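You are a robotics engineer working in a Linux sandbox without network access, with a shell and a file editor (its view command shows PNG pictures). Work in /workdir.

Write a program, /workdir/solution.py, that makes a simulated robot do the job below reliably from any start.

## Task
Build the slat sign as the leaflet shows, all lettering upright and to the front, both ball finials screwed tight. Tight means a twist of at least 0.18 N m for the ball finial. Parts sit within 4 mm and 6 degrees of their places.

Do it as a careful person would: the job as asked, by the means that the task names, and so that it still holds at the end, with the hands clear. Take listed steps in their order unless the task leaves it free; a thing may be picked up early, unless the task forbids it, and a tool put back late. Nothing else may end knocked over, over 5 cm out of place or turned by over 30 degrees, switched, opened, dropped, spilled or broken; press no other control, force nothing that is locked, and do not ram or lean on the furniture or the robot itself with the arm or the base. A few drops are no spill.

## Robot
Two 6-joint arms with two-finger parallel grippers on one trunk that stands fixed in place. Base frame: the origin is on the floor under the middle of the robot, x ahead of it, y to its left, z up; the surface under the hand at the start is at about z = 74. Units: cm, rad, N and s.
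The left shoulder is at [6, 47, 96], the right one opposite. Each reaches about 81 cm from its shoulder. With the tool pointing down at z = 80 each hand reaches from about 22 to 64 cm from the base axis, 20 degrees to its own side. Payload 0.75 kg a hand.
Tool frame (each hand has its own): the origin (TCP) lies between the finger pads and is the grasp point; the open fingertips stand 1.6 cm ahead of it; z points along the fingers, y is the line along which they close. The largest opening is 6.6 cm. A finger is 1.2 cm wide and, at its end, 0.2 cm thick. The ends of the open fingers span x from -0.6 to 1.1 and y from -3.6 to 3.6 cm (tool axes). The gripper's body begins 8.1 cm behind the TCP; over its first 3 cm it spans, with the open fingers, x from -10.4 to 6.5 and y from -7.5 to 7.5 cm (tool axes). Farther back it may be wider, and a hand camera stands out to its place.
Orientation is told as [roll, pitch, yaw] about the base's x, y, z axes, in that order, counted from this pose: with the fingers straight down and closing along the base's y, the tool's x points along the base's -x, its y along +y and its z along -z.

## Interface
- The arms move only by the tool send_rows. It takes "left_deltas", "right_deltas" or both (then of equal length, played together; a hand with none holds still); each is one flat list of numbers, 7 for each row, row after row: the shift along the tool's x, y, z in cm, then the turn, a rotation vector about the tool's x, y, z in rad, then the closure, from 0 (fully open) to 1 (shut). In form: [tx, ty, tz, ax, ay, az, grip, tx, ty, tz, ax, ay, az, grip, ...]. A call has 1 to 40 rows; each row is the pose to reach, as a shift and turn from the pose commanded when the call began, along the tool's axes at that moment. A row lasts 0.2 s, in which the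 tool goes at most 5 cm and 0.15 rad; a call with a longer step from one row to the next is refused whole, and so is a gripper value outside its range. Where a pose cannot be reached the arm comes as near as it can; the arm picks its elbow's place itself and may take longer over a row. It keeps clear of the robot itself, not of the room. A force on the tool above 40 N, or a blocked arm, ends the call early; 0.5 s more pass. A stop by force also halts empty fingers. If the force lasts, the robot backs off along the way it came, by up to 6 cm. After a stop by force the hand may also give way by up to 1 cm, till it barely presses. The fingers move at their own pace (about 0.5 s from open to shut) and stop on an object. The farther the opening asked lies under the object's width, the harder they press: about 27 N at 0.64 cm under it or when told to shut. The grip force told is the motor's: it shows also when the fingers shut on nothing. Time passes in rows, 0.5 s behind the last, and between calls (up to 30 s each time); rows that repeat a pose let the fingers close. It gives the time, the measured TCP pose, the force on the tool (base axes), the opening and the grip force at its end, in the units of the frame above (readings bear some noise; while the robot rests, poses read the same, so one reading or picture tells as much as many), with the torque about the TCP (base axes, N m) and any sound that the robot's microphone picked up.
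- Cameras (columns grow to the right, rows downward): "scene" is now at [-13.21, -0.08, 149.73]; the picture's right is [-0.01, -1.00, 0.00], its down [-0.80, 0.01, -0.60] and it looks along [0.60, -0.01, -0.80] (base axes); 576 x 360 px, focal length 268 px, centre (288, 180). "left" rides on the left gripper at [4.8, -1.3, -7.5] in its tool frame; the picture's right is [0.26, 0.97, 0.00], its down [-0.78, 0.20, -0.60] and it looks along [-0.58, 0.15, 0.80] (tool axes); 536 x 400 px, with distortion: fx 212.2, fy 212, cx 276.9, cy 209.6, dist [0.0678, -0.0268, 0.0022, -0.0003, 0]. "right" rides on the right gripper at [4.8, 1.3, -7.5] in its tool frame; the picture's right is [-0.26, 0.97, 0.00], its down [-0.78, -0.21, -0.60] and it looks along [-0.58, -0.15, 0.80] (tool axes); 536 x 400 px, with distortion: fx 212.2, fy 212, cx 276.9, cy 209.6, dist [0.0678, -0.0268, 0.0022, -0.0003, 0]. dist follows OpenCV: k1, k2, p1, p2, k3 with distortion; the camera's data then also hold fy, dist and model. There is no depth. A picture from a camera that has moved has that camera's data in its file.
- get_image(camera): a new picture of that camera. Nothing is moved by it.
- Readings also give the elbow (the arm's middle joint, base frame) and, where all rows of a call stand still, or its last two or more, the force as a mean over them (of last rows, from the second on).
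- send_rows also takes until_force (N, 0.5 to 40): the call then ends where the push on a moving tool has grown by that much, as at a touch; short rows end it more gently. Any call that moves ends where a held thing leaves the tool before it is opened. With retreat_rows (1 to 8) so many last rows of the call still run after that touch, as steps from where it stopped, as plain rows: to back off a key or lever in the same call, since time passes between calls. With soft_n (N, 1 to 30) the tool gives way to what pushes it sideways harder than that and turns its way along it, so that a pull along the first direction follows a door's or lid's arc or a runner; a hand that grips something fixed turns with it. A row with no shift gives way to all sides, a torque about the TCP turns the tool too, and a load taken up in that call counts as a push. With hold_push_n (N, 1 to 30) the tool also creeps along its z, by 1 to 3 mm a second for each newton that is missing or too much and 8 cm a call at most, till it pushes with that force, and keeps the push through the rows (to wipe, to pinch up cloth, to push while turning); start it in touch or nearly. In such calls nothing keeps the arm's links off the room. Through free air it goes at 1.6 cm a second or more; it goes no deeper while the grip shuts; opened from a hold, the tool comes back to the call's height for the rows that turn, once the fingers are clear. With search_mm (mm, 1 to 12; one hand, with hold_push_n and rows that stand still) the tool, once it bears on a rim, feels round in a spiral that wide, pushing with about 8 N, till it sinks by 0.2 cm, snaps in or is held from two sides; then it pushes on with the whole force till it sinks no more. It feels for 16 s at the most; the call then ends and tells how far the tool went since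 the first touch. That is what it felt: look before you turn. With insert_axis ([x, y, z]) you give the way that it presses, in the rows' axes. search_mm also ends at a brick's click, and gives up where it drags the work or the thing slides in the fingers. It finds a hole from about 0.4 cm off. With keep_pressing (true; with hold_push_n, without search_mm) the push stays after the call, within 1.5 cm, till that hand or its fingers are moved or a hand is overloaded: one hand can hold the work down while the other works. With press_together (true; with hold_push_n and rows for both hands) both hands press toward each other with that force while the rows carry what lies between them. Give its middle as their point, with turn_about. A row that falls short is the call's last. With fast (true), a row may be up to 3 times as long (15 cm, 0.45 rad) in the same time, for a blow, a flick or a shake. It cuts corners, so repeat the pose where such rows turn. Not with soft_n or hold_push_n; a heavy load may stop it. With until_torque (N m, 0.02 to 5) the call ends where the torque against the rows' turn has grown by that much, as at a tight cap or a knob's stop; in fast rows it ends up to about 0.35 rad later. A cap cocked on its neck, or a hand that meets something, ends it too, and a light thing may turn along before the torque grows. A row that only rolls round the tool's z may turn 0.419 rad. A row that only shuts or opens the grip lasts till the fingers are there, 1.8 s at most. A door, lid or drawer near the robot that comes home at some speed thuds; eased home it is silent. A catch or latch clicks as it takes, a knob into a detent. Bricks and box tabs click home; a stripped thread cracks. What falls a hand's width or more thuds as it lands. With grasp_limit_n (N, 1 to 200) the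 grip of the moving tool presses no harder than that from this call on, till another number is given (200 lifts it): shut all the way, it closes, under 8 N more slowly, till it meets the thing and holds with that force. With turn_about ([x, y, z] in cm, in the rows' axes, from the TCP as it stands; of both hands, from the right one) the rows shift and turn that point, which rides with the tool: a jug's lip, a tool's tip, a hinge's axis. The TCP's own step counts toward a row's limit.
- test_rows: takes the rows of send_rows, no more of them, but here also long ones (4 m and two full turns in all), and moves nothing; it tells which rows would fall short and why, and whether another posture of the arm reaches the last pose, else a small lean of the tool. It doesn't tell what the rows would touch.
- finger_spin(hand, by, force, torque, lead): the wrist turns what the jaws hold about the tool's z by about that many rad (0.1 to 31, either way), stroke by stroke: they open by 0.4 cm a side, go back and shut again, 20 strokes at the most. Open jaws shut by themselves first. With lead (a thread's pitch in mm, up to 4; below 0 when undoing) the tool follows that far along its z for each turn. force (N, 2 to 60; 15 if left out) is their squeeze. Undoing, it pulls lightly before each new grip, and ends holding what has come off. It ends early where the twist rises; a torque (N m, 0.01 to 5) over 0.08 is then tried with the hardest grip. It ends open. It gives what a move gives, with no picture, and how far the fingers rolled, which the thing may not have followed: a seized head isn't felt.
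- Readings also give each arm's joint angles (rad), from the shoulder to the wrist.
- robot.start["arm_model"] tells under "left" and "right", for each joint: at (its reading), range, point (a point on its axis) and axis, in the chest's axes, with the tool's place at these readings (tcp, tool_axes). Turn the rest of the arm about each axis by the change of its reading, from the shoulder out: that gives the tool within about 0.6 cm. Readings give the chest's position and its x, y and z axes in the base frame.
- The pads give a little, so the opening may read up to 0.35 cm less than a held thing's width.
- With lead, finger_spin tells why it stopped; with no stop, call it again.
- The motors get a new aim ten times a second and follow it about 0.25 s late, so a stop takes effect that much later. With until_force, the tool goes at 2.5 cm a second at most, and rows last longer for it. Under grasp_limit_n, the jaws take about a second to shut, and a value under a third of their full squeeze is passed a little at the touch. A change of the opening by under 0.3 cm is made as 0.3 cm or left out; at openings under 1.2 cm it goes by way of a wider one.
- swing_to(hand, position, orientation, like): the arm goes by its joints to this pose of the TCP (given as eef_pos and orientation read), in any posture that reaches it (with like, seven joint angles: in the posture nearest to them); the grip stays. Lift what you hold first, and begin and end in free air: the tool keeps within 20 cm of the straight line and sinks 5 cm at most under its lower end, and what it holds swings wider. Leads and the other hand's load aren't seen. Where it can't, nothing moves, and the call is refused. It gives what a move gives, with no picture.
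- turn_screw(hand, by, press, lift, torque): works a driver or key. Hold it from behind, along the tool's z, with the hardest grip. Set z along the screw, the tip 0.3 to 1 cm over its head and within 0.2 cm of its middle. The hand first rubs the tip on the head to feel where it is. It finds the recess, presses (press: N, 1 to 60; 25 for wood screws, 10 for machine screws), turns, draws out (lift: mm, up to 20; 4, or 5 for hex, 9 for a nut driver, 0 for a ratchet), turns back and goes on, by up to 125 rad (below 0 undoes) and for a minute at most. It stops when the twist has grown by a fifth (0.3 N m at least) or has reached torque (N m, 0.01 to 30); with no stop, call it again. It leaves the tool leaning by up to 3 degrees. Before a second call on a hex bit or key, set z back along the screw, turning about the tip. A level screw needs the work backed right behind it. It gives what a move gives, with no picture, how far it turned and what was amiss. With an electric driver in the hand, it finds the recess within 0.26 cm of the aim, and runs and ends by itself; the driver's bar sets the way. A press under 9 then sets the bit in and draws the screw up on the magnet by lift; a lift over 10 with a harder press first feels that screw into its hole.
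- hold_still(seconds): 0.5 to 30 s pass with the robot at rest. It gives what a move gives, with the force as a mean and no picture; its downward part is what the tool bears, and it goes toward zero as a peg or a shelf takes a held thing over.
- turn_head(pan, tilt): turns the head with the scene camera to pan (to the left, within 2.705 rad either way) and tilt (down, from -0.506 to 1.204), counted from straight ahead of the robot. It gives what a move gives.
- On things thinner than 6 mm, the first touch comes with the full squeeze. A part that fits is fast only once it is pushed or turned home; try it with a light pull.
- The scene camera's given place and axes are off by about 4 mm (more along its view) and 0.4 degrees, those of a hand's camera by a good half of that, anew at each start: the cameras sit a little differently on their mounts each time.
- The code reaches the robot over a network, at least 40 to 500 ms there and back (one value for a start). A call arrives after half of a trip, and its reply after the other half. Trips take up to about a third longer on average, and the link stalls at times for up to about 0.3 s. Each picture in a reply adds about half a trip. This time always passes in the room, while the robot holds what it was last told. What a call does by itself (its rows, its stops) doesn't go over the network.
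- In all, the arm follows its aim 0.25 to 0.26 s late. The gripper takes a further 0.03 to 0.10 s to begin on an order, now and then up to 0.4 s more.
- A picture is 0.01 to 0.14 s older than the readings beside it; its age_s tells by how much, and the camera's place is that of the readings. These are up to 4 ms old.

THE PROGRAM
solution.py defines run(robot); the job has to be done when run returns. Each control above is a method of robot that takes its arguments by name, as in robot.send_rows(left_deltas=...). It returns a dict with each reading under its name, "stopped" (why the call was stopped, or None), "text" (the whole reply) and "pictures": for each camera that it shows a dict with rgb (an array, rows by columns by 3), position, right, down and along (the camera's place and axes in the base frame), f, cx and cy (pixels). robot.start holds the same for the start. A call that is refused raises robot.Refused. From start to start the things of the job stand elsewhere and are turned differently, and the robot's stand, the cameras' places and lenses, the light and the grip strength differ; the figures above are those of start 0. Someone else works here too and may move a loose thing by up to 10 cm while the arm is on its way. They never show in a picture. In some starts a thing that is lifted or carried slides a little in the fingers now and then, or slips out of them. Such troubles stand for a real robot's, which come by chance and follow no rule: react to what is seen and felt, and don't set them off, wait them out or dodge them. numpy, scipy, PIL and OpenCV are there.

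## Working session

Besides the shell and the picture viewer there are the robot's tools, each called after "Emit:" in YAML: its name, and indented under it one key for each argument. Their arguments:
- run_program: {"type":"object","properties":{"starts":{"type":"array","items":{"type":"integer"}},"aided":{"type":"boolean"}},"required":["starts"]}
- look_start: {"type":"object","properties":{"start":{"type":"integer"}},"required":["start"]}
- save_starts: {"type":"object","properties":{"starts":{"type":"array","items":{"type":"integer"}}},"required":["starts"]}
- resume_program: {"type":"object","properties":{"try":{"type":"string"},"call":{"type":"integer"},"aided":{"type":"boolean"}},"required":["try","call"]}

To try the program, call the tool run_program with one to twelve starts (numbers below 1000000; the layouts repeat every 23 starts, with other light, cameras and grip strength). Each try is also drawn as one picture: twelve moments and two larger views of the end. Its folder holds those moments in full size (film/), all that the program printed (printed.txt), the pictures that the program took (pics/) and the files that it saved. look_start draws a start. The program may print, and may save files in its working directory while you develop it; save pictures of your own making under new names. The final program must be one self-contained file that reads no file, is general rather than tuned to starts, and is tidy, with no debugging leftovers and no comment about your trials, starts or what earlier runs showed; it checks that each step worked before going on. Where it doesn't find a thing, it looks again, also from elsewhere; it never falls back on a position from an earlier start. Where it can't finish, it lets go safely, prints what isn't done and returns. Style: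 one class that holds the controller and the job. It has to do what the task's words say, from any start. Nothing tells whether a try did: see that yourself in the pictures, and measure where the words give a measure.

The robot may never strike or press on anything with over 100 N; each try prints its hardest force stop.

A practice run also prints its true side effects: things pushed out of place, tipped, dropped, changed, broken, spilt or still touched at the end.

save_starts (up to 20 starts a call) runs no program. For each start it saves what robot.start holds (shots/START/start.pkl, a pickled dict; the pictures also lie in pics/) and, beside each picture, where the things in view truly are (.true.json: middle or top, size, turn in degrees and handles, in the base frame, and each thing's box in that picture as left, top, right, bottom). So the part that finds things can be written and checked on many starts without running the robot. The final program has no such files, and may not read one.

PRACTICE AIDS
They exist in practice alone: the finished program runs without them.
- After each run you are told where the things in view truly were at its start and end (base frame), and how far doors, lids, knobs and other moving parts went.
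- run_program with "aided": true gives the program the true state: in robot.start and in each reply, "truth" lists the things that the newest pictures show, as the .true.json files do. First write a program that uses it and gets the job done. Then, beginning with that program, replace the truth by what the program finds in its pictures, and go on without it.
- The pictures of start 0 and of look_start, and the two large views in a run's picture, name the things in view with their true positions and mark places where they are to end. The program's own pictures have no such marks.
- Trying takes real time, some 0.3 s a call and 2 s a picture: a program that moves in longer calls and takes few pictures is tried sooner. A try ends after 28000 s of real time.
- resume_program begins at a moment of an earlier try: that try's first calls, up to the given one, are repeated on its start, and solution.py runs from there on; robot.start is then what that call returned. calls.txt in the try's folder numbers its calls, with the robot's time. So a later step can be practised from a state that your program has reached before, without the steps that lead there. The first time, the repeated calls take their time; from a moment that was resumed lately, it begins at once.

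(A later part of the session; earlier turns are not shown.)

```bash
cd /workdir; cat src/00_head.py src/10_geo.py src/20_shapes.py src/25_holds.py
```

```text
"""Builds the slat sign with two arms.

Parts, arms and cameras are frames in one tree, with one joint Gaussian over their errors. Each
picture corrects it by laying the edges of the parts' known shapes on the edges that show. Moves
are planned in joint space against the same shapes. Units are cm, rad, N and s.
"""
import heapq
import itertools
from types import SimpleNamespace

import cv2
import numpy as np
from scipy.ndimage import distance_transform_edt, map_coordinates
from scipy.optimize import linear_sum_assignment
from scipy.spatial import ConvexHull
from scipy.spatial.transform import Rotation

X, Y, Z = np.eye(3)
DEG = np.pi / 180
TABLE = 74.0

# The arms.
UPPER_ARM, FOREARM, HAND = np.array([5.95, 0, 30.0]), 30.0, 19.97
LOWEST = np.array([-2.0, -1.7, 0.33, -2.4, 0.22, -2.95])
HIGHEST = np.array([2.0, 1.19, 2.95, 2.4, 2.1, 2.95])
MASSES = np.array([0.79, 0.32, 0.41, 0.115, 0.6])
GIVE = np.array([3, 3, 3, 12, 15, 30]) * 1e-3
STICKING = np.array([5.5, 12, 9, 2, 3, 6]) * 1e-3
WOBBLE = np.array([0.1] * 3 + [0.004] * 3)
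SLIP = np.array([0.15, 0.05, 0.15, 0.02, 0.03, 0.008])
SLIDE = np.array([1.3, 0, 1.3, 0, 0.2, 0])
NUDGE = np.array([0.3, 0.3, 0, 0, 0, 0.02])
LEVERS = np.array([45, 45, 35, 18, 20, 10])
OPEN = 6.6
FAR = 10.0
DOWN = np.diag([-1.0, 1.0, -1.0])
TIP = np.array([0.25, 0, 1.6])
LOOKOUTS = (33, 20, 99, 0, 0), (31, 10, 94, -75, 5), (44, 12, 100, -35, 25)

# The kit, and its order in the leaflet: slats from the bottom up, stars from left to right.
SLATS = ("green", "blue", "white", "yellow", "red")
STARS = ("red", "white", "blue")
FOOT_HEIGHT, POST_X, POST_HEIGHT, TENON, STUD = 3.6, 8.9, 18.7, 2.5, 2.4
BALL, STROKE, MOST_IDLE, TIGHT, AMPLE_TWIST = 2.3 * Z, 5.6, 0.12, 0.18, 0.26
SLAT_HEIGHT, SPACER_HEIGHT, RAIL_HEIGHT, STAR_PITCH = 2.9, 0.8, 1.4, 4.8

# Where both arms reach the top of the sign from above: the foot's x, y and yaw.
SITE = np.array([30.0, 0.0, -92 * DEG])
CHART_CORNER, CHART_CELL = np.array([21, -27, 0]), np.array([1.5, 1.5, 7.5 * DEG])
HAULS = np.r_[np.outer([3, 1.5], np.exp(2j * np.pi * np.arange(12) / 12)).ravel(), 0]
PIN_PRESS = 8.0

# Colours, as ranges of (brightness, red over green, blue over green), in logs against the table's.
TINTS = {
    "brown": ((-1.3, 0.0, -0.16), (-0.3, 0.28, 0.1)),
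    "wood": ((-1.2, -0.05, -0.45), (0.1, 0.25, -0.075)),
    "post": ((-1.4, 0.02, -0.6), (-0.17, 0.3, -0.11)),
    "dark": ((-4, -0.5, -0.35), (-0.62, 0.25, 0.5)),
    "black": ((-4, -0.7, -0.4), (-0.25, 0.3, 0.7)),
    "white": ((-0.6, -0.4, 0.05), (1.5, -0.04, 0.34)),
    "red": ((-2.2, 0.33, -0.4), (0.1, 3, 0.5)),
    "green": ((-2.2, -3, -0.45), (0.1, -0.22, 0.15)),
    "blue": ((-2.2, -2, 0.33), (0.2, 0, 3)),
    "yellow": ((-1.4, -0.15, -3), (0.4, 0.22, -0.36)),
}


def require(condition, trouble):
    if not condition:
        raise RuntimeError(trouble)


# ---------------------------------------------------------------------------------------------
# Poses and kinematics. Most of these functions take stacks of their arguments, too.

def unit(v):
    v = np.asarray(v, float)
    return v / np.maximum(np.linalg.norm(v, axis=-1, keepdims=True), 1e-12)


def length(v):
    return np.linalg.norm(v, axis=-1)


def wrap(angle, period=2 * np.pi):
    return (angle + period / 2) % period - period / 2


def rot(vector):
    """The matrix of a rotation vector."""
    vector = np.asarray(vector, float)
    matrices = Rotation.from_rotvec(vector.reshape(-1, 3)).as_matrix()
    return matrices.reshape(vector.shape + (3,))


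def pose(place=(0, 0, 0), axes=np.eye(3)):
    out = np.zeros(np.broadcast_shapes(np.shape(place)[:-1], np.shape(axes)[:-2]) + (4, 4))
    out[..., :3, :3], out[..., :3, 3], out[..., 3, 3] = axes, place, 1
    return out


def shift(x=0.0, y=0.0, z=0.0):
    return pose(np.stack(np.broadcast_arrays(x, y, z), -1))


def turn(axis, angle):
    return pose(axes=rot(np.multiply.outer(angle, axis)))


def upright(x, y, z, yaw):
    return shift(x, y, z) @ turn(Z, yaw)


def leaning(heading, lean, spin=0.0):
    """A tool that points down, leans toward a heading and is spun about its own axis."""
    return turn(Z, heading) @ turn(Y, -np.asarray(lean)) @ pose(axes=DOWN) @ turn(Z, spin)


def inv(t):
    back = np.swapaxes(t[..., :3, :3], -1, -2)
    return pose(-(back @ t[..., :3, 3:])[..., 0], back)


def apply(t, points):
    return np.asarray(points, float) @ np.swapaxes(t[..., :3, :3], -1, -2) + (
        t[..., None, :3, 3] if t.ndim > 2 else t[:3, 3])


def twist(t):
    """The shift and the rotation vector of a pose."""
    vectors = Rotation.from_matrix(t[..., :3, :3].reshape(-1, 3, 3)).as_rotvec()
    return np.concatenate([t[..., :3, 3], vectors.reshape(t.shape[:-2] + (3,))], -1)


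def untwist(v):
    v = np.asarray(v, float)
    return pose(v[..., :3], rot(v[..., 3:]))


def between(a, b, shares):
    """Poses on the straight way from one pose to another."""
    return a @ untwist(np.multiply.outer(shares, twist(inv(a) @ b)))


def screws(t):
    """How the six small motions of a frame look in the base frame."""
    axes = t[:3, :3]
    return np.block([[axes, np.cross(t[:3, 3], axes.T).T], [0 * axes, axes]])


def yaw_of(t):
    return np.arctan2(t[..., 1, 0], t[..., 0, 0])


def grid(*ranges):
    """All combinations of these values, as one flat array for each range."""
    return [g.ravel() for g in np.meshgrid(*ranges, indexing="ij")]


def joint_axes(side):
    return np.array([-side * Z, Y, Y, -side * Z, Y, -side * Z])


def chain(side, q):
    """The frames of the six joints and of the tool, seen from the shoulder (left: side = 1)."""
    steps = 0 * Z, 0 * Z, UPPER_ARM, FOREARM * Z, 0 * Z, 0 * Z
    frames = [np.eye(4)]
    for step, axis, angle in zip(steps, joint_axes(side), np.moveaxis(q, -1, 0)):
        frames.append(frames[-1] @ pose(step, rot(np.multiply.outer(angle, axis))))
    return np.stack(frames[1:] + [frames[-1] @ shift(z=HAND)], -3)


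def joints_for(side, tool):
    """The joint angles, elbow up, for a tool pose seen from the shoulder."""
    x, y, z = np.moveaxis(tool[..., :3, 3] - HAND * tool[..., :3, 2], -1, 0)
    upper, crank = length(UPPER_ARM), np.arctan2(UPPER_ARM[0], UPPER_ARM[2])
    cosine = (x * x + y * y + z * z - upper ** 2 - FOREARM ** 2) / (2 * upper * FOREARM)
    bend, swing = np.arccos(np.clip(cosine, -1, 1)), np.arctan2(y, x)
    lift = np.arctan2(np.hypot(x, y), z) - np.arctan2(np.sin(bend), upper / FOREARM + np.cos(bend))
    m = inv(turn(Z, swing) @ turn(Y, lift + bend)) @ tool
    return np.stack([-side * swing, lift - crank, bend + crank,
                     -side * np.arctan2(m[..., 1, 2], m[..., 0, 2]),
                     np.arccos(np.clip(m[..., 2, 2], -1, 1)),
                     -side * np.arctan2(m[..., 2, 1], -m[..., 2, 0])], -1)


def leeway(q):
    """How far a posture is from the nearest limit of the range that is used; below 0 beyond it."""
    return np.minimum(q - LOWEST, HIGHEST - q).min(-1)


def joint_screws(side, frames):
    axes = np.einsum("...jab,jb->...ja", frames[..., :6, :3, :3], joint_axes(side))
    return np.concatenate([np.cross(frames[..., :6, :3, 3], axes), axes], -1)


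def sag(side, q):
    """How far the arm's own weight turns each of its soft joints."""
    frames = chain(side, q)
    shoulder, elbow, wrist, tool = (frames[..., j, :3, 3] for j in (1, 2, 3, 6))
    middles = np.stack([0.3 * shoulder + 0.7 * elbow, 0.6 * elbow + 0.4 * wrist,
                        0.15 * elbow + 0.85 * wrist, 0.7 * wrist + 0.3 * tool,
                        0.53 * wrist + 0.47 * tool - frames[..., 6, :3, 0]], -2)
    weights = np.outer(MASSES, -9.81 * Z) + 0 * middles
    loads = np.concatenate([weights, np.cross(middles, weights)], -1)
    carried = np.triu(np.ones((6, 6)))[:, 1:] @ loads
    return GIVE * (joint_screws(side, frames) * carried).sum(-1) / 100


# ---------------------------------------------------------------------------------------------
# Shapes: convex solids that hide and block, balls that fill them, and points on their edges.

def box(low, high):
    return np.array(list(itertools.product(*zip(low, high))), float)


def slab(x, y, low, high):
    """The corners of a box with these half widths."""
    return box((-x, -y, low), (x, y, high))


def edge(a, b, face, other=None, dark=(0, 0, 0), smooth=False, margin=0.12):
    """Points on an edge between two faces.

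    `dark` points to its darker side, if that is known. A smooth edge shows only as an outline.
    """
    a, b = np.array(a, float), np.array(b, float)
    span = max(length(b - a) - 2 * margin, length(b - a) / 3)
    count = max(1, round(span / 0.25))
    rows = np.zeros((count, 6, 3))
    rows[:, 0] = (a + b) / 2 + np.outer((np.arange(count) + 0.5) / count - 0.5, unit(b - a) * span)
    rows[:, 1:] = (unit(b - a), unit(face), unit(face if other is None else other), dark,
                   (span / count, smooth, 0))
    return rows


def lifted(outline, level, axis=2):
    return np.roll(np.c_[outline, np.full(len(outline), level)], axis + 1, 1)


def prism_edges(outline, low, high, axis=2, ends=(-1, 1)):
    """The edges of a counter-clockwise outline that is drawn out along an axis."""
    levels = {-1: lifted(outline, low, axis), 1: lifted(outline, high, axis)}
    along = np.eye(3)[axis]
    sides = np.roll(levels[1], -1, 0) - levels[1]
    normals = np.cross(sides, along)
    out = []
    for i, normal in enumerate(normals):
        if np.cross(normals[i - 1], normal)[axis] > 0:
            out.append(edge(levels[-1][i], levels[1][i], normals[i - 1], normal))
        for end in ends:
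            out.append(edge(levels[end][i], levels[end][i] + sides[i], normal, end * along))
    return out


def slab_edges(x, y, low, high, ends=(-1, 1)):
    return prism_edges([(-x, -y), (x, -y), (x, y), (-x, y)], low, high, ends=ends)


def ring(radius, sides, start=0.5):
    angles = (np.arange(sides) + start) * 2 * np.pi / sides
    return np.c_[np.cos(angles), np.sin(angles)] * radius


def hole_edges(x, level, width, sides=4, face=Z):
    rim = lifted(ring(width / 2 / np.cos(np.pi / sides), sides), 0)
    middle = np.array([x, 0, level])
    return [edge(middle + a, middle + b, face, dark=-unit(a + b), margin=0.12 * (sides == 4))
            for a, b in zip(rim, np.roll(rim, -1, 0))]


def lathe(profile, sides=8):
    return np.concatenate([lifted(ring(radius, sides), level) for radius, level in profile])


def lathe_edges(profile, sides=24):
    """The outlines of a round thing, given by (radius, height) from the bottom up."""
    rims = lathe(profile, sides).reshape(-1, sides, 3)
    sideways = np.roll(rims, -1, 1) - rims
    faces = [np.tile(-Z, (sides, 1)), *np.cross(sideways[:-1], np.diff(rims, axis=0)),
             np.tile(Z, (sides, 1))]
    out = []
    for k, i in np.ndindex(len(rims), sides):
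        point, below, above = rims[k, i], faces[k], faces[k + 1]
        out.append(edge(point, point + sideways[k, i], below[i], above[i], smooth=True, margin=0))
        if k + 1 < len(rims):
            out.append(edge(point, rims[k + 1, i], above[i - 1], above[i], smooth=True, margin=0))
    return out


def balls_in(points):
    """Balls (middle and radius) that fill the box round these points."""
    low, size = points.min(0), np.ptp(points, axis=0)
    counts = np.ceil(size / max(size.min(), 0.9) - 0.25).astype(int).clip(1)
    cells = np.array(list(np.ndindex(*counts))) + 0.5
    return np.c_[low + cells * size / counts, np.full(len(cells), 0.58 * (size / counts).max())]


def planes_of(points):
    planes = ConvexHull(points).equations
    return planes[np.unique(planes.round(4), axis=0, return_index=True)[1]]


def shape(solids, edges=(), balls=None, bevel=0.0):
    points, edges = np.concatenate(solids), np.concatenate([np.zeros((0, 6, 3)), *edges])
    edges[:, 5, 2] = bevel * (1 - (edges[:, 2] * edges[:, 3]).sum(1)).clip(max=1)
    middle = (points.min(0) + points.max(0)) / 2
    planes = [planes_of(s) for s in solids]
    return SimpleNamespace(
        planes=np.concatenate(planes), counts=[len(p) for p in planes], points=points,
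        middle=middle, radius=length(points - middle).max(), edges=edges,
        balls=np.concatenate([balls_in(s) for s in solids]) if balls is None else np.array(balls))


def foot_shape():
    label = [edge((-6.8, -4.33, z), (6.8, -4.33, z), -Y, dark=(z - 2) * Z) for z in (0.57, 3.05)]
    holes = [e for x in (-POST_X, POST_X) for e in hole_edges(x, FOOT_HEIGHT, 1.6)]
    size = 11.5, 4.28, 0, FOOT_HEIGHT
    return shape([slab(*size)], slab_edges(*size) + holes + label, bevel=0.05)


def post_shape():
    """Its origin lies where the tenon begins; the groove faces along x."""
    outline = [(-1.2, -1.2), (1.2, -1.2), (1.2, -0.45), (0.4, -0.45), (0.4, 0.45), (1.2, 0.45),
               (1.2, 1.2), (-1.2, 1.2)]
    tenon, stud = (0.77, 0.77, -TENON, 0), [(0.25, POST_HEIGHT), (0.25, POST_HEIGHT + STUD)]
    solids = [slab(1.2, 1.2, 0, POST_HEIGHT), slab(*tenon), lathe(stud, 4)]
    return shape(solids, prism_edges(outline, 0, POST_HEIGHT) + slab_edges(*tenon, ends=(-1,))
                 + lathe_edges(stud, 12))


def block_shape(x, y, height):
    return shape([slab(x, y, 0, height)], slab_edges(x, y, 0, height))


def strip_shape(height, bevel):
    """The edges at its ends count threefold, as they alone show where it is lengthwise."""
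    edges = slab_edges(8.4, 0.4, 0, height)
    edges += 2 * [e for e in edges if len(e) < 20]
    return shape([slab(8.4, 0.4, 0, height)], edges, bevel=bevel)


def rail_shape():
    holes = [e for x in (-STAR_PITCH, 0, STAR_PITCH) for e in hole_edges(x, RAIL_HEIGHT, 0.88)]
    holes += [e for x in (-POST_X, POST_X) for e in hole_edges(x, RAIL_HEIGHT, 0.8, 10)]
    size = 10.6, 1.2, 0, RAIL_HEIGHT
    return shape([slab(*size)], slab_edges(*size) + holes, bevel=0.02)


def finial_shape():
    neck, ball = [(0.88, 0), (0.88, 1.05)], [(0.88, 1.05), (1.41, 1.61), (1.39, 2.58), (0.7, 3.2)]
    edges = lathe_edges(neck) + lathe_edges(ball) + hole_edges(0, 0, 0.55, 10, -Z)
    return shape([lathe(neck), lathe(ball)], edges, balls=[(0, 0, 0.85, 0.85), (0, 0, 2, 1.4)])


def star_shape():
    """Its origin lies at the top of the hole that its peg stands in."""
    outline = ring(np.tile([[2.2], [1.1]], (5, 1)), 10, start=0) + (1.9, 0)
    rays = [outline[[i - 1, i, i + 1, (i + 5) % 10]] for i in range(0, 10, 2)]
    peg = 0.4, 0.4, -1.1, 0.9
    solids = [np.r_[lifted(ray, -0.4, 1), lifted(ray, 0.4, 1)] for ray in rays] + [slab(*peg)]
    return shape(solids, prism_edges(outline, -0.4, 0.4, axis=1) + slab_edges(*peg, ends=(-1,)),
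                 balls=balls_in(slab(2, 0.4, -1.1, 4.1)), bevel=0.04)


def rack_shape(rails, height):
    bars = [box((x - 0.45, -9.6, 0), (x + 0.45, 9.6, height)) for x in (-rails, rails)]
    return shape(bars + [slab(rails + 0.45, 9.8, 0, 0.45)])


def leaflet_shape():
    lean = turn(X, -30 * DEG)
    rim = apply(lean, lifted([(0, -21.5), (30.7, -21.5), (30.7, 21.5), (0, 21.5)], 0, axis=1))
    edges = [edge(a, b, -lean[:3, 1], dark=unit((a + b) / 2 - rim.mean(0)))
             for a, b in zip(rim, np.roll(rim, -1, 0))]
    return shape([np.r_[rim, rim + 0.5 * Y]], edges)


def surroundings_shape(left):
    """The space kept clear over the other kits and their leaflets; one kit begins this far left."""
    return shape([box((38, left, 70), (100, 120, 80)), box((74, 33, 70), (100, 120, 106)),
                  box((20, -120, 70), (100, -57, 81)), box((55, -120, 70), (100, -62, 106))],
                 balls=[])


def finger_shape(side):
    """One finger in the tool's axes, with its pad's tip at y = 0."""
    flip = np.array([1, side, 1])
    tip = np.array([(-0.23, 0.03, 1.6), (0.73, 0.03, 1.6), (0.73, 0.19, 1.6), (-0.23, 0.19, 1.6),
                    (-2.27, 0.58, -4), (1.43, 1.85, -2), (2.0, 0.4, -2), (-1.5, 1.85, -2),
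                    (-2.3, 2.3, -4.6)]) * flip
    root = np.array([(x, y, z) for y in (0.3, 2.4) for x, z in
                     [(1.7, -2), (2.9, -3.2), (3, -4.6), (2.3, -7.6), (-2.7, -7.6), (-2.5, -4.6)]])
    pad, outer = flip * (0, -1, -0.1), flip * (0, 1, 0.46)
    edges = [edge(tip[0], tip[4], pad, (-1, 0, 0.36), X, smooth=True),
             edge(tip[2], tip[5], (1, 0, 0.2), outer, side * -Y, smooth=True),
             edge(tip[0], tip[1], pad, Z, -Z, smooth=True)]
    balls = np.array([(0, 0.15, 1.4, 0.2), (0.55, 0.15, 1.4, 0.2), (-0.15, 0.3, 0.9, 0.33),
                      (0.55, 0.3, 0.9, 0.33), (-0.3, 0.52, 0.2, 0.45), (0.6, 0.52, 0.2, 0.45),
                      (-0.5, 0.8, -0.7, 0.6), (0.65, 0.8, -0.7, 0.6), (-0.8, 1.15, -2, 0.85),
                      (1, 1.15, -2, 0.85), (-1.3, 1.4, -4, 1.15), (1.8, 1.4, -4, 1.2),
                      (-1.4, 1.4, -6.3, 1.3), (1.3, 1.4, -6.3, 1.3)]) * (1, side, 1, 1)
    return shape([tip, root * flip], edges, balls)


def hand_shape(side):
    """The gripper's body with its cameras."""
    return shape([box((-3, -7.5, -10.2), (1.7, 7.5, -7.6)), box((-3.8, -3, -21), (2.2, 3, -10)),
                  box((-10.4, -2.5, -14.2), (-4, 0, -9.8)), box((-10.4, 0, -14.2), (-4, 2.5, -9.8)),
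                  box((3.6, -1.6 - 1.3 * side, -10), (6.6, 1.6 - 1.3 * side, -7.1))])


# ---------------------------------------------------------------------------------------------
# Ways to hold a part, and to haul the foot.

def holds_of(width, opening, lift, xs, zs, sides, leans, tilts=0, pads=TIP, base=np.eye(4),
             lengthwise=False, risk=0, roll=0):
    """Ways to take a part, each as three tool poses in its frame that lead up to the grasp.

    A point between the pads ends at (x, z) over a base, and the hand leans about the line along
    which they close. It comes from above, or lengthwise. It may also be tilted across that line
    for the take; the part then turns with the pads. A round part may roll between them.
    """
    x, z, yaw, lean, tilt = grid(xs, zs, np.arange(sides) * 2 * np.pi / sides,
                                 np.multiply(leans, DEG), np.multiply(tilts, DEG))
    places, backs = base @ turn(Z, yaw) @ shift(x, 0, z), shift(z=[4.5, 2, 0])
    hands = (leaning(0, lean) @ inv(pose(pads)))[:, None]
    ways = hands @ inv(backs) if lengthwise else backs @ hands
    return SimpleNamespace(
        width=width + 0 * x, opening=opening + 0 * x, lift=lift + 0 * x, yaw=yaw, lean=lean,
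        pads=pose(pads + 0 * x[:, None]), roll=np.outer(roll + 0 * x, np.eye(6)[3]),
        held=places[:, None] @ ways, taken=(places @ turn(X, tilt))[:, None] @ ways,
        cost=risk + 0.5 * np.abs(x - np.mean(xs)) + 4 * np.abs(lean) + 30 * np.abs(tilt))


def post_holds():
    """A post is held from beside, by two faces or by two corners."""
    holds = holds_of(2.4, 5.4, 4, 0.7, [6, 8, 10, 12], 8, range(40, 91, 5), lengthwise=True)
    corners = np.abs(np.sin(2 * holds.yaw))
    holds.width *= 1 + 0.41 * corners
    holds.cost += corners * (30 - 19 * holds.lean)
    return holds


def some(holds, which):
    return SimpleNamespace(**{name: values[which] for name, values in vars(holds).items()})


def stances(form, turns):
    """The poses in which a shape, turned in these ways, rests on the middle of a floor."""
    points = apply(turns, form.points)
    low, high = points.min(1), points.max(1)
    return pose(-(low + high * (1, 1, 0)) * (0.5, 0.5, 1)) @ turns


def hauled(place, hole, step):
    """Where the foot (x, y, yaw) gets to when a hole is drawn by a short step, given as x + iy.

    The far end trails. Pushing it ahead is less sure, which the second result puts a price on.
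    """
    along = hole * np.exp(1j * place[..., 2])
    swing = np.angle(POST_X + 11.5 + step / along)
    middle = place[..., 0] + 1j * place[..., 1] + step + POST_X * along * (1 - np.exp(1j * swing))
    return (np.stack([middle.real, middle.imag, place[..., 2] + swing], -1),
            np.minimum((step / along).real, 0) ** 2 / 4)


def unrest(places):
    """What it costs to leave the foot at these places."""
    off = np.concatenate([places[..., :2] - SITE[:2], wrap(places[..., 2:] - SITE[2])], -1)
    return length(off / (1.5, 0.7, 3.5 * DEG)) ** 2


def charted(table, places):
    """Reads a table over the foot's places."""
    cells = (places - CHART_CORNER) / CHART_CELL
    cells[..., 2] %= table.shape[2] - 1
    return map_coordinates(table, np.moveaxis(cells, -1, 0), order=1, cval=500)
```

```bash
cd /workdir; cat src/40_frames.py src/50_move.py
```

```text
# ---------------------------------------------------------------------------------------------

class SignBuilder:
    """The controller and the job."""

    def __init__(self, robot):
        self.robot = robot
        self.nodes, self.cov = [], np.zeros((0, 0))
        self.random = np.random.default_rng(0)
        self.head = self.add("head")
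        self.scene = self.add("scene", sigma=[0.4, 0.4, 0.6] + [0.007] * 3, parent=self.head)
        self.arms = self.left, self.right = self.add_arm("left", 1), self.add_arm("right", -1)
        self.left.other, self.right.other = self.right, self.left
        self.add_room()
        self.add_kit()
        self.add_holds()
        self.built, self.part, self.stops = [], self.foot, 0
        self.read(robot.start)

    # ----------------------------------------------------------------------------- the frames

    def add(self, name, rest=np.eye(4), sigma=0, parent=None, form=None, **extra):
        """A new frame. It lies within about `sigma` of `rest`, as seen from its parent."""
        node = SimpleNamespace(**{"name": name, "shape": form, "known": True, "probes": [],
                                  "colour": None, "arm": None, "stances": np.eye(4)[None], **extra})
        node.slot = np.arange(6) + len(self.cov)
        self.cov = np.pad(self.cov, (0, 6))
        self.nodes.append(node)
        self.put(node, rest, sigma, parent)
        return node

    def add_arm(self, name, side):
        arm = SimpleNamespace(
            name=name, side=side, q=np.zeros(6), offsets=np.zeros(6), aim=None, closure=0.0,
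            width=OPEN, hold=None, held=None, lens=None, drag=np.c_[np.zeros(6), STICKING],
            drag_cov=np.tile(np.diag([3e-3, 2e-3]) ** 2, (6, 1, 1)))
        shoulder = self.robot.start["arm_model"][name]["point"][1] + 96 * Z
        arm.base = self.add("base", pose(shoulder), [0.45] * 3 + [0.002] * 3)
        arm.joints = self.add("joints", sigma=np.array([1.5, 1.5, 2, 4, 3, 3]) * DEG,
                              parent=arm.base, arm=arm)
        arm.hand = self.add("hand", sigma=WOBBLE, parent=arm.joints, form=hand_shape(side))
        arm.mount = self.add("mount", sigma=[0.28] * 3 + [0.005] * 3, parent=arm.hand)
        arm.camera = self.add(name, parent=arm.mount)
        arm.grasp = self.add("grasp", parent=arm.hand)
        arm.fingers = [self.add("finger", parent=arm.hand, form=finger_shape(s)) for s in (1, -1)]
        arm.links = [self.add("upper arm", form=shape([box((-3, -4, -4), (7, 4, 33))])),
                     self.add("forearm", form=shape([slab(3, 3.2, -3, 33)]))]
        arm.body = [arm.hand, *arm.fingers, *arm.links]
        return arm

    def add_room(self):
        top = box((10, -150, 60), (150, 150, TABLE))
        self.table = self.add("table", form=shape([top], balls=[]))
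        drums = [box((-12, y - 8, 80), (14, y + 8, 100)) for y in (-47, 47)]
        self.add("platform", form=shape([box((-40, -60, 60), (18.3, 60, 83.6)), *drums], balls=[]))
        self.surroundings = self.add("other kits", form=surroundings_shape(34))

    def add_kit(self):
        def loose(name, form, probes=()):
            return self.add(name, turn(Z, -np.pi / 2), form=form, probes=list(probes), known=False)

        def stocked(name, form, probes, holder, places, colour=None):
            return [self.add(name, place, [0.06, 0.04, 0.03, 0.015, 0.004, 0.005], holder, form,
                             probes=probes, colour=colour) for place in places]

        span = np.linspace(-1, 1, 9)
        self.foot = loose("foot", foot_shape(), (
            spots("brown", 1, 10.5 * span, [-3, 0, 3], 3.6)
            + spots("dark", 0.4, [-POST_X, POST_X], 0, 3.6)
            + spots("brown", -0.5, 9 * span, [-6, 6], 3.6)
            + spots("brown", -0.3, [-13, 13], [-2, 2], 3.6)))
        self.label_seen = False
        self.rail = loose("cross rail", rail_shape(), (
            spots("wood", 1, [-10, -7.4, -6.3, -3, -1.8, 1.8, 3, 6.3, 7.4, 10], [-0.6, 0.6], 1.4)
            + spots("dark", 0.6, [-POST_X, -STAR_PITCH, 0, STAR_PITCH, POST_X], 0, 1.4)
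            + spots("dark", -0.6, [-6.8, -2.4, 2.4, 6.8], 0, 1.4)
            + spots("wood", -0.8, 9 * span, [-3.2, 3.2], 1.4)
            + spots("wood", -0.2, [-12.2, 12.2], 0, 1.4)))
        self.post_rack = loose("post rack", block_shape(7, 3, 3.2))
        self.posts = stocked(
            "post", post_shape(), spots("post", 1, [-0.7, 0.7], 0, [0, 2, 9, 16, 18.3])
            + spots("post", -0.5, [-2.8, 2.8], 0, [2, 16]) + spots("post", -0.5, 0, 0, [-4, 21.5]),
            self.post_rack, [upright(-4, 0, 3.2, 0), upright(4, 0, 3.2, np.pi)])
        self.slat_rack = loose("slat rack", rack_shape(6.4, 1.3))
        self.slats = stocked(
            "slat", strip_shape(SLAT_HEIGHT, 0.04), spots(None, 1, 7.8 * span, 0, 2.9)
            + spots(None, -0.4, [-9.6, 9.6], 0, 2.9),
            self.slat_rack, shift(0, 4.0 * np.arange(-2, 3), 0.5), SLATS)
        self.spacer_rack = loose("spacer rack", rack_shape(5, 1.6))
        self.spacers = stocked(
            "spacer", strip_shape(SPACER_HEIGHT, 0.05), spots("dark", 1, 7.8 * span, 0, 0.6)
            + spots("dark", -0.8, 7.8 * span[::2], [-1.9, 1.9], 0.6)
            + spots("dark", -0.2, [-9.4, 9.4], 0, 0.6),
            self.spacer_rack, shift(0, 3.9 * np.arange(-2, 3), 1.2), ("black",))
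        self.finials = [loose("finial", finial_shape(), (
            spots("white", 1, [-0.6, 0, 0.6], [-0.6, 0, 0.6], 2.4)
            + spots("white", -0.8, [-2.5, 2.5], [-1, 1], 2.4)
            + spots("white", -0.8, [-1, 1], [-2.5, 2.5], 2.4)
            + spots("red", -1, [-2, 2], [-2, 2], 2.4))) for _ in range(2)]
        self.star_rack = loose("star rack", block_shape(8.5, 2, 1.8))
        self.stars = stocked(
            "star", star_shape(), spots(None, 1, [-0.6, 0, 0.6], -0.4, [1.5, 2.3])
            + spots(None, -0.3, [-3.3, 3.3], -0.4, 1.5),
            self.star_rack, shift(7.0 * np.arange(-1, 2), 0, 1.8), STARS)
        self.leaflet = loose("leaflet", leaflet_shape(), (
            spots("white", 1, 21 * span, 0.6, 1) + spots("white", -1, 20 * span, -1.2, 0)
            + spots("white", -0.5, [-23, 23], 0.6, 1)))
        self.racks = [self.post_rack, self.slat_rack, self.spacer_rack, self.star_rack]
        self.parts = [self.foot, self.rail, *self.posts, *self.slats, *self.spacers,
                      *self.finials, *self.stars]

    def add_holds(self):
        """Gives each part the ways in which it can rest and be taken, also when it has fallen."""
        def either(*sizes):
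            return np.unique(np.outer([-1, 1], sizes))

        def flat(level, roll):
            return shift(z=level) @ turn(X, roll * DEG) @ shift(z=-0.4)

        leans, offsets = either(0, 5, 10, 15, 20, 27, 30), either(0, 1.5, 3, 3.8, 4.5)
        tilts, rolls = either(*range(0, 16, 3)), turn(X, np.array([0, -90, 90, -45, 45]) * DEG)
        rail = [holds_of(2.4, 4.6, 3, either(0, 1.75, 3.5), 0.45, 2, leans, either(0, 8)),
                holds_of(2.4, 3.4, 3, offsets, 0.75, 2, leans, either(8, 13, 18), risk=20)]
        spacer = [holds_of(0.8, 2.6, 2.5, offsets, 0.15, 2, leans, tilts[1::2])]
        slat = [holds_of(0.8, 2.6, 4.5, offsets, 1.7, 2, leans, tilts)]
        slat += [holds_of(2.9, 3.6, 4, xs, 0.25, 2, either(0, 15, 30, 40, 50), risk=risk,
                          base=flat(1.45, roll), lengthwise=True)
                 for roll in (-90, 90) for xs, risk in ((0, 0), (offsets, 40))]
        finial = [holds_of(2.8, 4.8, 4, 0, 2.15, 16, range(0, 61, 10), pads=(0.1, 0, 0.2),
                           lengthwise=True, roll=0.12),
                  holds_of(2.8, 4.2, 4, 0, 2.05, 12, range(-180, 180, 10), pads=(0.15, 0, 0.9),
                           lengthwise=True, risk=20, roll=0.12)]
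        star = [holds_of(0.8, 3, 2.5, 0, 1.3, 2, leans, either(*range(0, 19, 3))),
                holds_of(2.55, 3.6, 3, 0, [0.3, 0.45], 2, either(10, 20, 30, 40),
                         base=flat(0.8, 90) @ turn(Z, np.pi / 2), lengthwise=True, risk=40)]
        lying = turn(Y, np.pi / 2) @ turn(Z, np.arange(4) * np.pi / 2)
        for parts, turns, holds in (
                ([self.rail], rolls[:1], rail), (self.spacers, rolls[:1], spacer),
                (self.slats, rolls, slat), (self.stars, rolls[:2], star),
                (self.finials, turn(X, np.array([0, 90, 180, 73, 132]) * DEG), finial),
                (self.posts, lying, [post_holds()])):
            for part in parts:
                part.stances, part.holds = stances(part.shape, turns), holds

    def put(self, node, rest, sigma, parent=None):
        """Gives a frame a new place, and forgets all else about it."""
        node.rest, node.parent = rest, parent
        node.world = (parent.world if parent else np.eye(4)) @ rest
        self.loosen(node, sigma, 0)

    def loosen(self, node, sigma, keep=1.0):
        """Adds doubt about a frame's place, and keeps only a share of the former error."""
        self.cov[node.slot] *= keep
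        self.cov[:, node.slot] *= keep
        self.cov[node.slot, node.slot] += np.square(sigma)

    def unsettle(self, node, sigma):
        """Adds doubt that is given along and about the base's axes."""
        spread = np.kron(np.eye(2), node.world[:3, :3].T) * sigma
        self.cov[np.ix_(node.slot, node.slot)] += spread @ spread.T

    def hang(self, node, parent, world=None):
        """Hangs a frame on another one, where it is."""
        world = node.world if world is None else world
        change = np.eye(len(self.cov))
        change[node.slot] = np.linalg.solve(screws(world), self.motion(node) - self.motion(parent))
        self.cov = change @ self.cov @ change.T
        node.parent, node.rest = parent, inv(parent.world) @ world if parent else world
        self.refresh()

    def motion(self, node):
        """How a frame moves, in the base frame, with each of the errors."""
        out = np.zeros((6, len(self.cov)))
        for link in lineage(node):
            out[:, link.slot] = link.screws if link.arm else screws(link.world)
        return out

    def refresh(self, errors=None, commit=False):
        """Works out where all frames lie, with these errors made good."""
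        errors = np.zeros(len(self.cov)) if errors is None else errors
        for node, step in zip(self.nodes, untwist(errors.reshape(-1, 6))):
            if node.arm:
                arm, offsets = node.arm, node.arm.offsets + errors[node.slot]
                frames = arm.base.world @ chain(arm.side, arm.q + offsets)
                node.world, node.screws = frames[6], joint_screws(arm.side, frames).T
                arm.links[0].rest, arm.links[1].rest = frames[1:3]
                arm.offsets = offsets if commit else arm.offsets
            else:
                local = node.rest @ step
                node.world = node.parent.world @ local if node.parent else local
                node.rest = local if commit else node.rest

    def things(self, but=()):
        """All solid frames whose place is known."""
        return [node for node in self.nodes if node.shape and not among(node, but)
                and all(link.known for link in lineage(node))]

    def obstacles(self, *but):
        """All that stands on the table."""
        return self.things(but=[self.table, *self.left.body, *self.right.body, *but])

    def children(self, node):
        return [other for other in self.nodes if other.parent is node]

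    # --------------------------------------------------------------------------------- moving

    def posture(self, arm, tools):
        """The joint readings at which the hand truly is at these poses."""
        return joints_for(arm.side, inv(arm.base.world) @ tools @ inv(arm.hand.rest)) - arm.offsets

    def clearance(self, arm, q, ignore=(), width=None):
        """How much room the arm and its load have in each of these postures."""
        frames = arm.base.world @ chain(arm.side, np.reshape(q, (-1, 6)) + arm.offsets)
        spare = np.array([0, 0, 0, 1])
        half = (arm.width if width is None else width) / 2
        balls = [finger.shape.balls + (0, side * half, 0, 0)
                 for finger, side in zip(arm.fingers, (1, -1))]
        balls.append(arm.hand.shape.balls + 0.3 * spare)
        if arm.held and not among(arm.held, ignore):
            load, place = arm.held.shape.balls, inv(arm.hand.world) @ arm.held.world
            balls.append(np.c_[apply(place, load[:, :3]), load[:, 3]])
        balls, forearm = np.concatenate(balls), arm.links[1].shape.balls + spare
        points = np.concatenate([apply(frames[:, 6], balls[:, :3]),
                                 apply(frames[:, 2], forearm[:, :3])], 1)
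        things = self.things(but=[*arm.body, *arm.other.body, arm.held, *ignore])
        limbs = [node for node in arm.other.body if not among(node, ignore)]
        room = np.minimum(gaps(points, things), gaps(points, limbs) - 1.5)
        return (room - np.r_[balls[:, 3], forearm[:, 3]]).min(1)

    def choose(self, arm, paths, costs, need=0.1, enough=1.0, count=1, stretch=0.0, **options):
        """The cheapest of these joint paths that are in reach and have room, as {index: cost}."""
        reach = leeway(paths).min(1) + stretch
        costs = costs + 600 * np.maximum(0.2 - reach, 0) ** 2
        order = np.flatnonzero((reach > 0) & (np.abs(np.diff(paths, axis=1)) < 0.6).all((1, 2)))
        order, totals = order[np.argsort(costs[order])], {}
        for batch in np.array_split(order, len(order) // 60 + 1):
            if not len(batch) or (np.array([*totals.values()]) <= costs[batch[0]]).sum() >= count:
                break
            room = self.clearance(arm, paths[batch], **options).reshape(len(batch), -1).min(1)
            totals.update({i: costs[i] + 10 * max(1 - r / enough, 0)
                           for i, r in zip(batch, room) if r > need})
        return {i: totals[i] for i in sorted(totals, key=totals.get)[:count]}

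    def route(self, arm, goal, margin):
        """Joint postures that lead to a goal through free air, or None."""
        ends = np.array([arm.q, goal])
        tools = (arm.base.world @ chain(arm.side, ends + arm.offsets))[:, 6]
        ups, backs = grid([0, 5, 12, 22], [0, 5, 12])
        lifts = self.posture(arm, shift(z=ups[1:]) @ tools[:, None] @ shift(z=-backs[1:]))
        strays = (ends[0] + self.random.random((120, 1)) * (ends[1] - ends[0])
                  + self.random.normal(size=(120, 6)) * (0.3, 0.3, 0.3, 0.4, 0.4, 0.5)
                  - (0, 0.25, 0.1, 0, 0, 0))
        stops = np.concatenate([lifts.reshape(-1, 6), strays])
        stops = stops[leeway(stops) > 0]
        stops = np.concatenate([ends, stops[self.clearance(arm, stops) > 1.5]])
        spans = length((stops[:, None] - stops) * LEVERS)
        tight = self.clearance(arm, ends)

        def free(a, b):
            way = np.linspace(stops[a], stops[b], int(spans[a, b] / 1.2) + 2)
            need = (tight + 0.12 * length((way[:, None] - ends) * LEVERS)).min(1).clip(max=margin)
            return all((self.clearance(arm, way[k]) > need[k] - 0.15).all()
                       for k in (slice(len(way) // 2 % 5, None, 5), slice(None)))

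        queue, done = [(0.0, 0.0, [0])], set()
        for _ in range(1500):
            while queue and queue[0][2][-1] in done:
                heapq.heappop(queue)
            if not queue:
                break
            _, cost, way = heapq.heappop(queue)
            if len(way) == 1 or free(*way[-2:]):
                if way[-1] == 1:
                    return stops[way]
                done.add(way[-1])
                for stop in set(range(len(stops))) - done:
                    total = cost + spans[way[-1], stop] + 3
                    heapq.heappush(queue, (total + 1.3 * spans[stop, 1], total, way + [stop]))
        return None

    def send_rows(self, arm, steps):
        """Sends shifts and turns of the tool; tells whether the arm went all the way."""
        rows = np.c_[steps, np.full(len(steps), arm.closure)]
        self.read(self.robot.send_rows(**{arm.name + "_deltas": rows.ravel().tolist()}))
        stopped, short = self.reply["stopped"], "out of reach" in self.reply["text"]
        arm.aim = chain(arm.side, arm.q)[6] if stopped else arm.aim @ untwist(steps[-1])
        if short:
            self.anchor(arm, self.aims(arm, arm.q, 0))
        if arm.held and arm.width < arm.hold.width / 2:
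            self.lose(arm)
        self.stops += bool(stopped)
        require(not stopped or self.stops < 2, "a hand keeps meeting something")
        return not (stopped or short)

    def send(self, arm, aims):
        """Commands these poses, seen from the shoulder; tells whether nothing stopped the arm."""
        require(leeway(joints_for(arm.side, aims)).min() > -0.07, "a move is out of reach")
        rows = [arm.aim]
        for aim in aims:
            step = length(twist(inv(rows[-1]) @ aim).reshape(2, 3)) / (4.5, 0.14)
            rows += list(between(rows[-1], aim, np.linspace(0, 1, int(step.max()) + 2)[1:]))
        for batch in np.array_split(rows[1:], len(rows) // 40 + 1):
            if not self.send_rows(arm, twist(inv(arm.aim) @ batch)):
                return False
        return True

    def lose(self, arm):
        """Breaks off when a part has slipped out. Over its rack or its place, it may drop in."""
        part, arm.held = arm.held, None
        parent, rest = part.home
        if parent and length((parent.world @ rest - part.world)[:2, 3]) < 2:
            self.put(part, rest, [0.3, 0.1, 0.1, 0.1, 0.02, 0.02], parent)
        else:
            self.put(part, part.world, 0)
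            part.known = False
        raise RuntimeError(f"the {part.name} slipped out")

    def aims(self, arm, q, heading=None, force=0 * Z, point=TIP):
        """The poses to command for these joint angles, with sag and friction made good.

        The joints are to move with this heading, and a point of the tool is to bear a force.
        """
        frames = arm.base.world @ chain(arm.side, q + arm.offsets)
        moment = np.cross(apply(frames[..., 6, :, :], [point])[..., 0, :], force)
        wrench = np.concatenate([force + 0 * moment, moment], -1)
        lead = GIVE * np.einsum("...ja,...a->...j", joint_screws(arm.side, frames), wrench) / 100
        heading = np.clip(lead / 0.003, -1, 1) if heading is None else heading
        lead += arm.drag[:, 0] + heading * arm.drag[:, 1] - sag(arm.side, q)
        return chain(arm.side, q + lead)[..., 6, :, :]

    def follow(self, arm, way, pace=2.6, force=0 * Z):
        """Moves through these postures, `pace` cm a row, with the fingertips bearing this force."""
        start = arm.q
        way = np.concatenate([[start], np.reshape(way, (-1, 6))])
        marks = np.r_[0, np.cumsum(length(np.diff(way, axis=0) * LEVERS) + 1e-9)]
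        shares = np.linspace(0, 1, int(1.25 * marks[-1] / pace) + 2)
        shares = np.interp(np.r_[shares, 1], [0, 0.12, 0.85, 1], [0, 0.06, 0.94, 1])
        path = np.stack([np.interp(shares * marks[-1], marks, joint) for joint in way.T], 1)
        steps = np.diff(path, axis=0)
        steps[-1] = steps[-2]
        heading = np.clip(steps * len(steps) / 0.003, -1, 1)
        done = self.send(arm, self.aims(arm, path[1:], heading, force))
        if done and not force.any():
            self.learn_drag(arm, start, heading[-1], arm.aim)
        return done

    def slide(self, arm, step, point=None, pace=0.5, free=True):
        """Shifts a point that rides with the hand; returns by how much it fell short.

        The aim is not turned, which keeps the wrist steady. A joint stays put till its aim leaves
        a band of friction, so the aims are sought at which such joints take the point there.
        """
        point = arm.hand.world[:3, 3] if point is None else point
        start, local = arm.q, apply(inv(arm.joints.world), point)
        count = int(length(step) / pace) + 1
        steps = np.outer(np.r_[1:count + 1, count] / count, step)
        aims = pose(arm.aim[:3, 3] + steps, arm.aim[:3, :3])
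        lag = sag(arm.side, joints_for(arm.side, aims)) - arm.drag[:, 0]
        for _ in range(50):
            rests = joints_for(arm.side, aims) + lag
            q = np.clip(start, rests - arm.drag[:, 1], rests + arm.drag[:, 1])
            tools = arm.base.world @ chain(arm.side, q + arm.offsets)[:, 6]
            aims[:, :3, 3] += 0.7 * np.clip(point + steps - apply(tools, [local])[:, 0], -0.3, 0.3)
        ending = [aims[-1], aims[-1], self.eased(arm, aims[-1], q[-1])]
        if self.send(arm, np.array([*aims, *ending]) if free else aims) and free:
            self.learn_drag(arm, start, np.sign(arm.q - start), aims[-1])
        return point + step - apply(arm.joints.world, local)

    def eased(self, arm, aim, q):
        """Shifts an aim so that joints at these angles lie deep in their bands and stay put."""
        *shifted, now = joints_for(arm.side, pose(0.1 * np.eye(4, 3)) @ aim)
        lags, weights = now + sag(arm.side, q) - arm.drag[:, 0] - q, arm.drag[:, 1] ** -0.5
        step = np.linalg.lstsq(((now - shifted) * weights).T, lags * weights, rcond=None)[0]
        return pose(0.1 * step) @ aim

    def learn_drag(self, arm, start, heading, aim):
        """Updates each joint's steady lag and its band of friction after a move in free air."""
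        change = min(1.0, length(arm.q - start) / 0.6)
        arm.drag_cov += np.diag([1.5e-3, 1e-3]) ** 2 * (change + 0.1)
        lags = joints_for(arm.side, aim) + sag(arm.side, arm.q) - arm.q
        for j, (steady, band) in enumerate(arm.drag):
            slid = abs(arm.q[j] - start[j]) > 0.003 and abs(heading[j]) > 0.9
            if slid or abs(lags[j] - steady) > band:
                row = np.array([1, np.sign(heading[j] if slid else lags[j] - steady)])
                gain = arm.drag_cov[j] @ row / (row @ arm.drag_cov[j] @ row + 2e-3 ** 2)
                arm.drag[j] += gain * np.clip(lags[j] - row @ arm.drag[j], -0.008, 0.008)
                arm.drag_cov[j] -= np.outer(gain, row @ arm.drag_cov[j])
        arm.drag[:, 1] = arm.drag[:, 1].clip(0.5 * STICKING, 2 * STICKING)

    def press(self, arm, force, point=None):
        """Draws the aim ahead till a point on the hand bears this force; returns how it moved."""
        point = apply(arm.hand.world, TIP) if point is None else point
        local = apply(inv(arm.joints.world), point)
        aim = self.aims(arm, arm.q, None, force, local)
        self.send(arm, between(arm.aim, aim, [0.3, 0.6, 0.85, 1, 1]))
        return apply(arm.joints.world, local) - point

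    def steer(self, arm, tool, pace=1.0):
        """Moves the hand straight to a pose."""
        way = self.posture(arm, between(arm.hand.world, tool, np.linspace(0, 1, 9)[1:]))
        return self.follow(arm, way, pace)

    def settle(self, arm, node, goal, points, within=0.05, tilt=0.03, tries=8):
        """Brings the hand, or the part in it, to a pose in free air; mostly these points count."""
        for left in range(tries, 0, -1):
            places = apply(node.world, points)
            misses = apply(goal, points) - places
            step, sideways = misses.mean(0), length(misses[:, :2]).max()
            turned = (length(twist(inv(node.world) @ goal)[3:]) > tilt * (1 + 0.3 * (tries - left))
                      or length((misses - step)[:, :2]).max() > 0.9 * within)
            if not turned and sideways < within and abs(step[2]) < 3 * within:
                return
            if turned and left > 2:
                self.steer(arm, goal @ inv(node.world) @ arm.hand.world)
            else:
                self.slide(arm, step, places.mean(0))

    def roll(self, arm, angle):
        """Turns the wrist alone, about the tool's z; tells whether nothing stopped it."""
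        angles = np.linspace(0, angle, int(abs(angle) / 0.4) + 2)[1:]
        return self.send_rows(arm, np.outer(angles, np.eye(6)[5]))

    def travel(self, arm, goal, margin=2.0):
        """Goes to a posture by a free way; tells whether it got there."""
        way = self.route(arm, goal, margin) if leeway(goal) > -0.04 else None
        return way is not None and self.follow(arm, way[1:], 1.3 * margin)

    def park(self, arm):
        """Draws an arm back to its own side, out of the head's view of the work."""
        goal = self.posture(arm, pose((24, 52 * arm.side, 107), DOWN))
        return length(goal - arm.q) < 0.15 or any(self.travel(arm, goal, m) for m in (2, 1, 0.4))

    def anchor(self, arm, aim):
        """Sends an arm to an aim by its joints, which also makes its commanded pose known."""
        arm.aim, tool = aim, arm.shoulder @ aim
        self.read(self.robot.swing_to(
            hand=arm.name, position=tool[:3, 3].tolist(),
            orientation=Rotation.from_matrix(tool[:3, :3] @ DOWN).as_euler("xyz").tolist(),
            like=np.insert(joints_for(arm.side, aim), 2, 0).tolist()))

    def grip(self, arm, width):
        """Sets the fingers' opening; 0 shuts them with full force."""
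        arm.closure = 1 - width / OPEN
        self.send_rows(arm, np.zeros((2, 6)))
```

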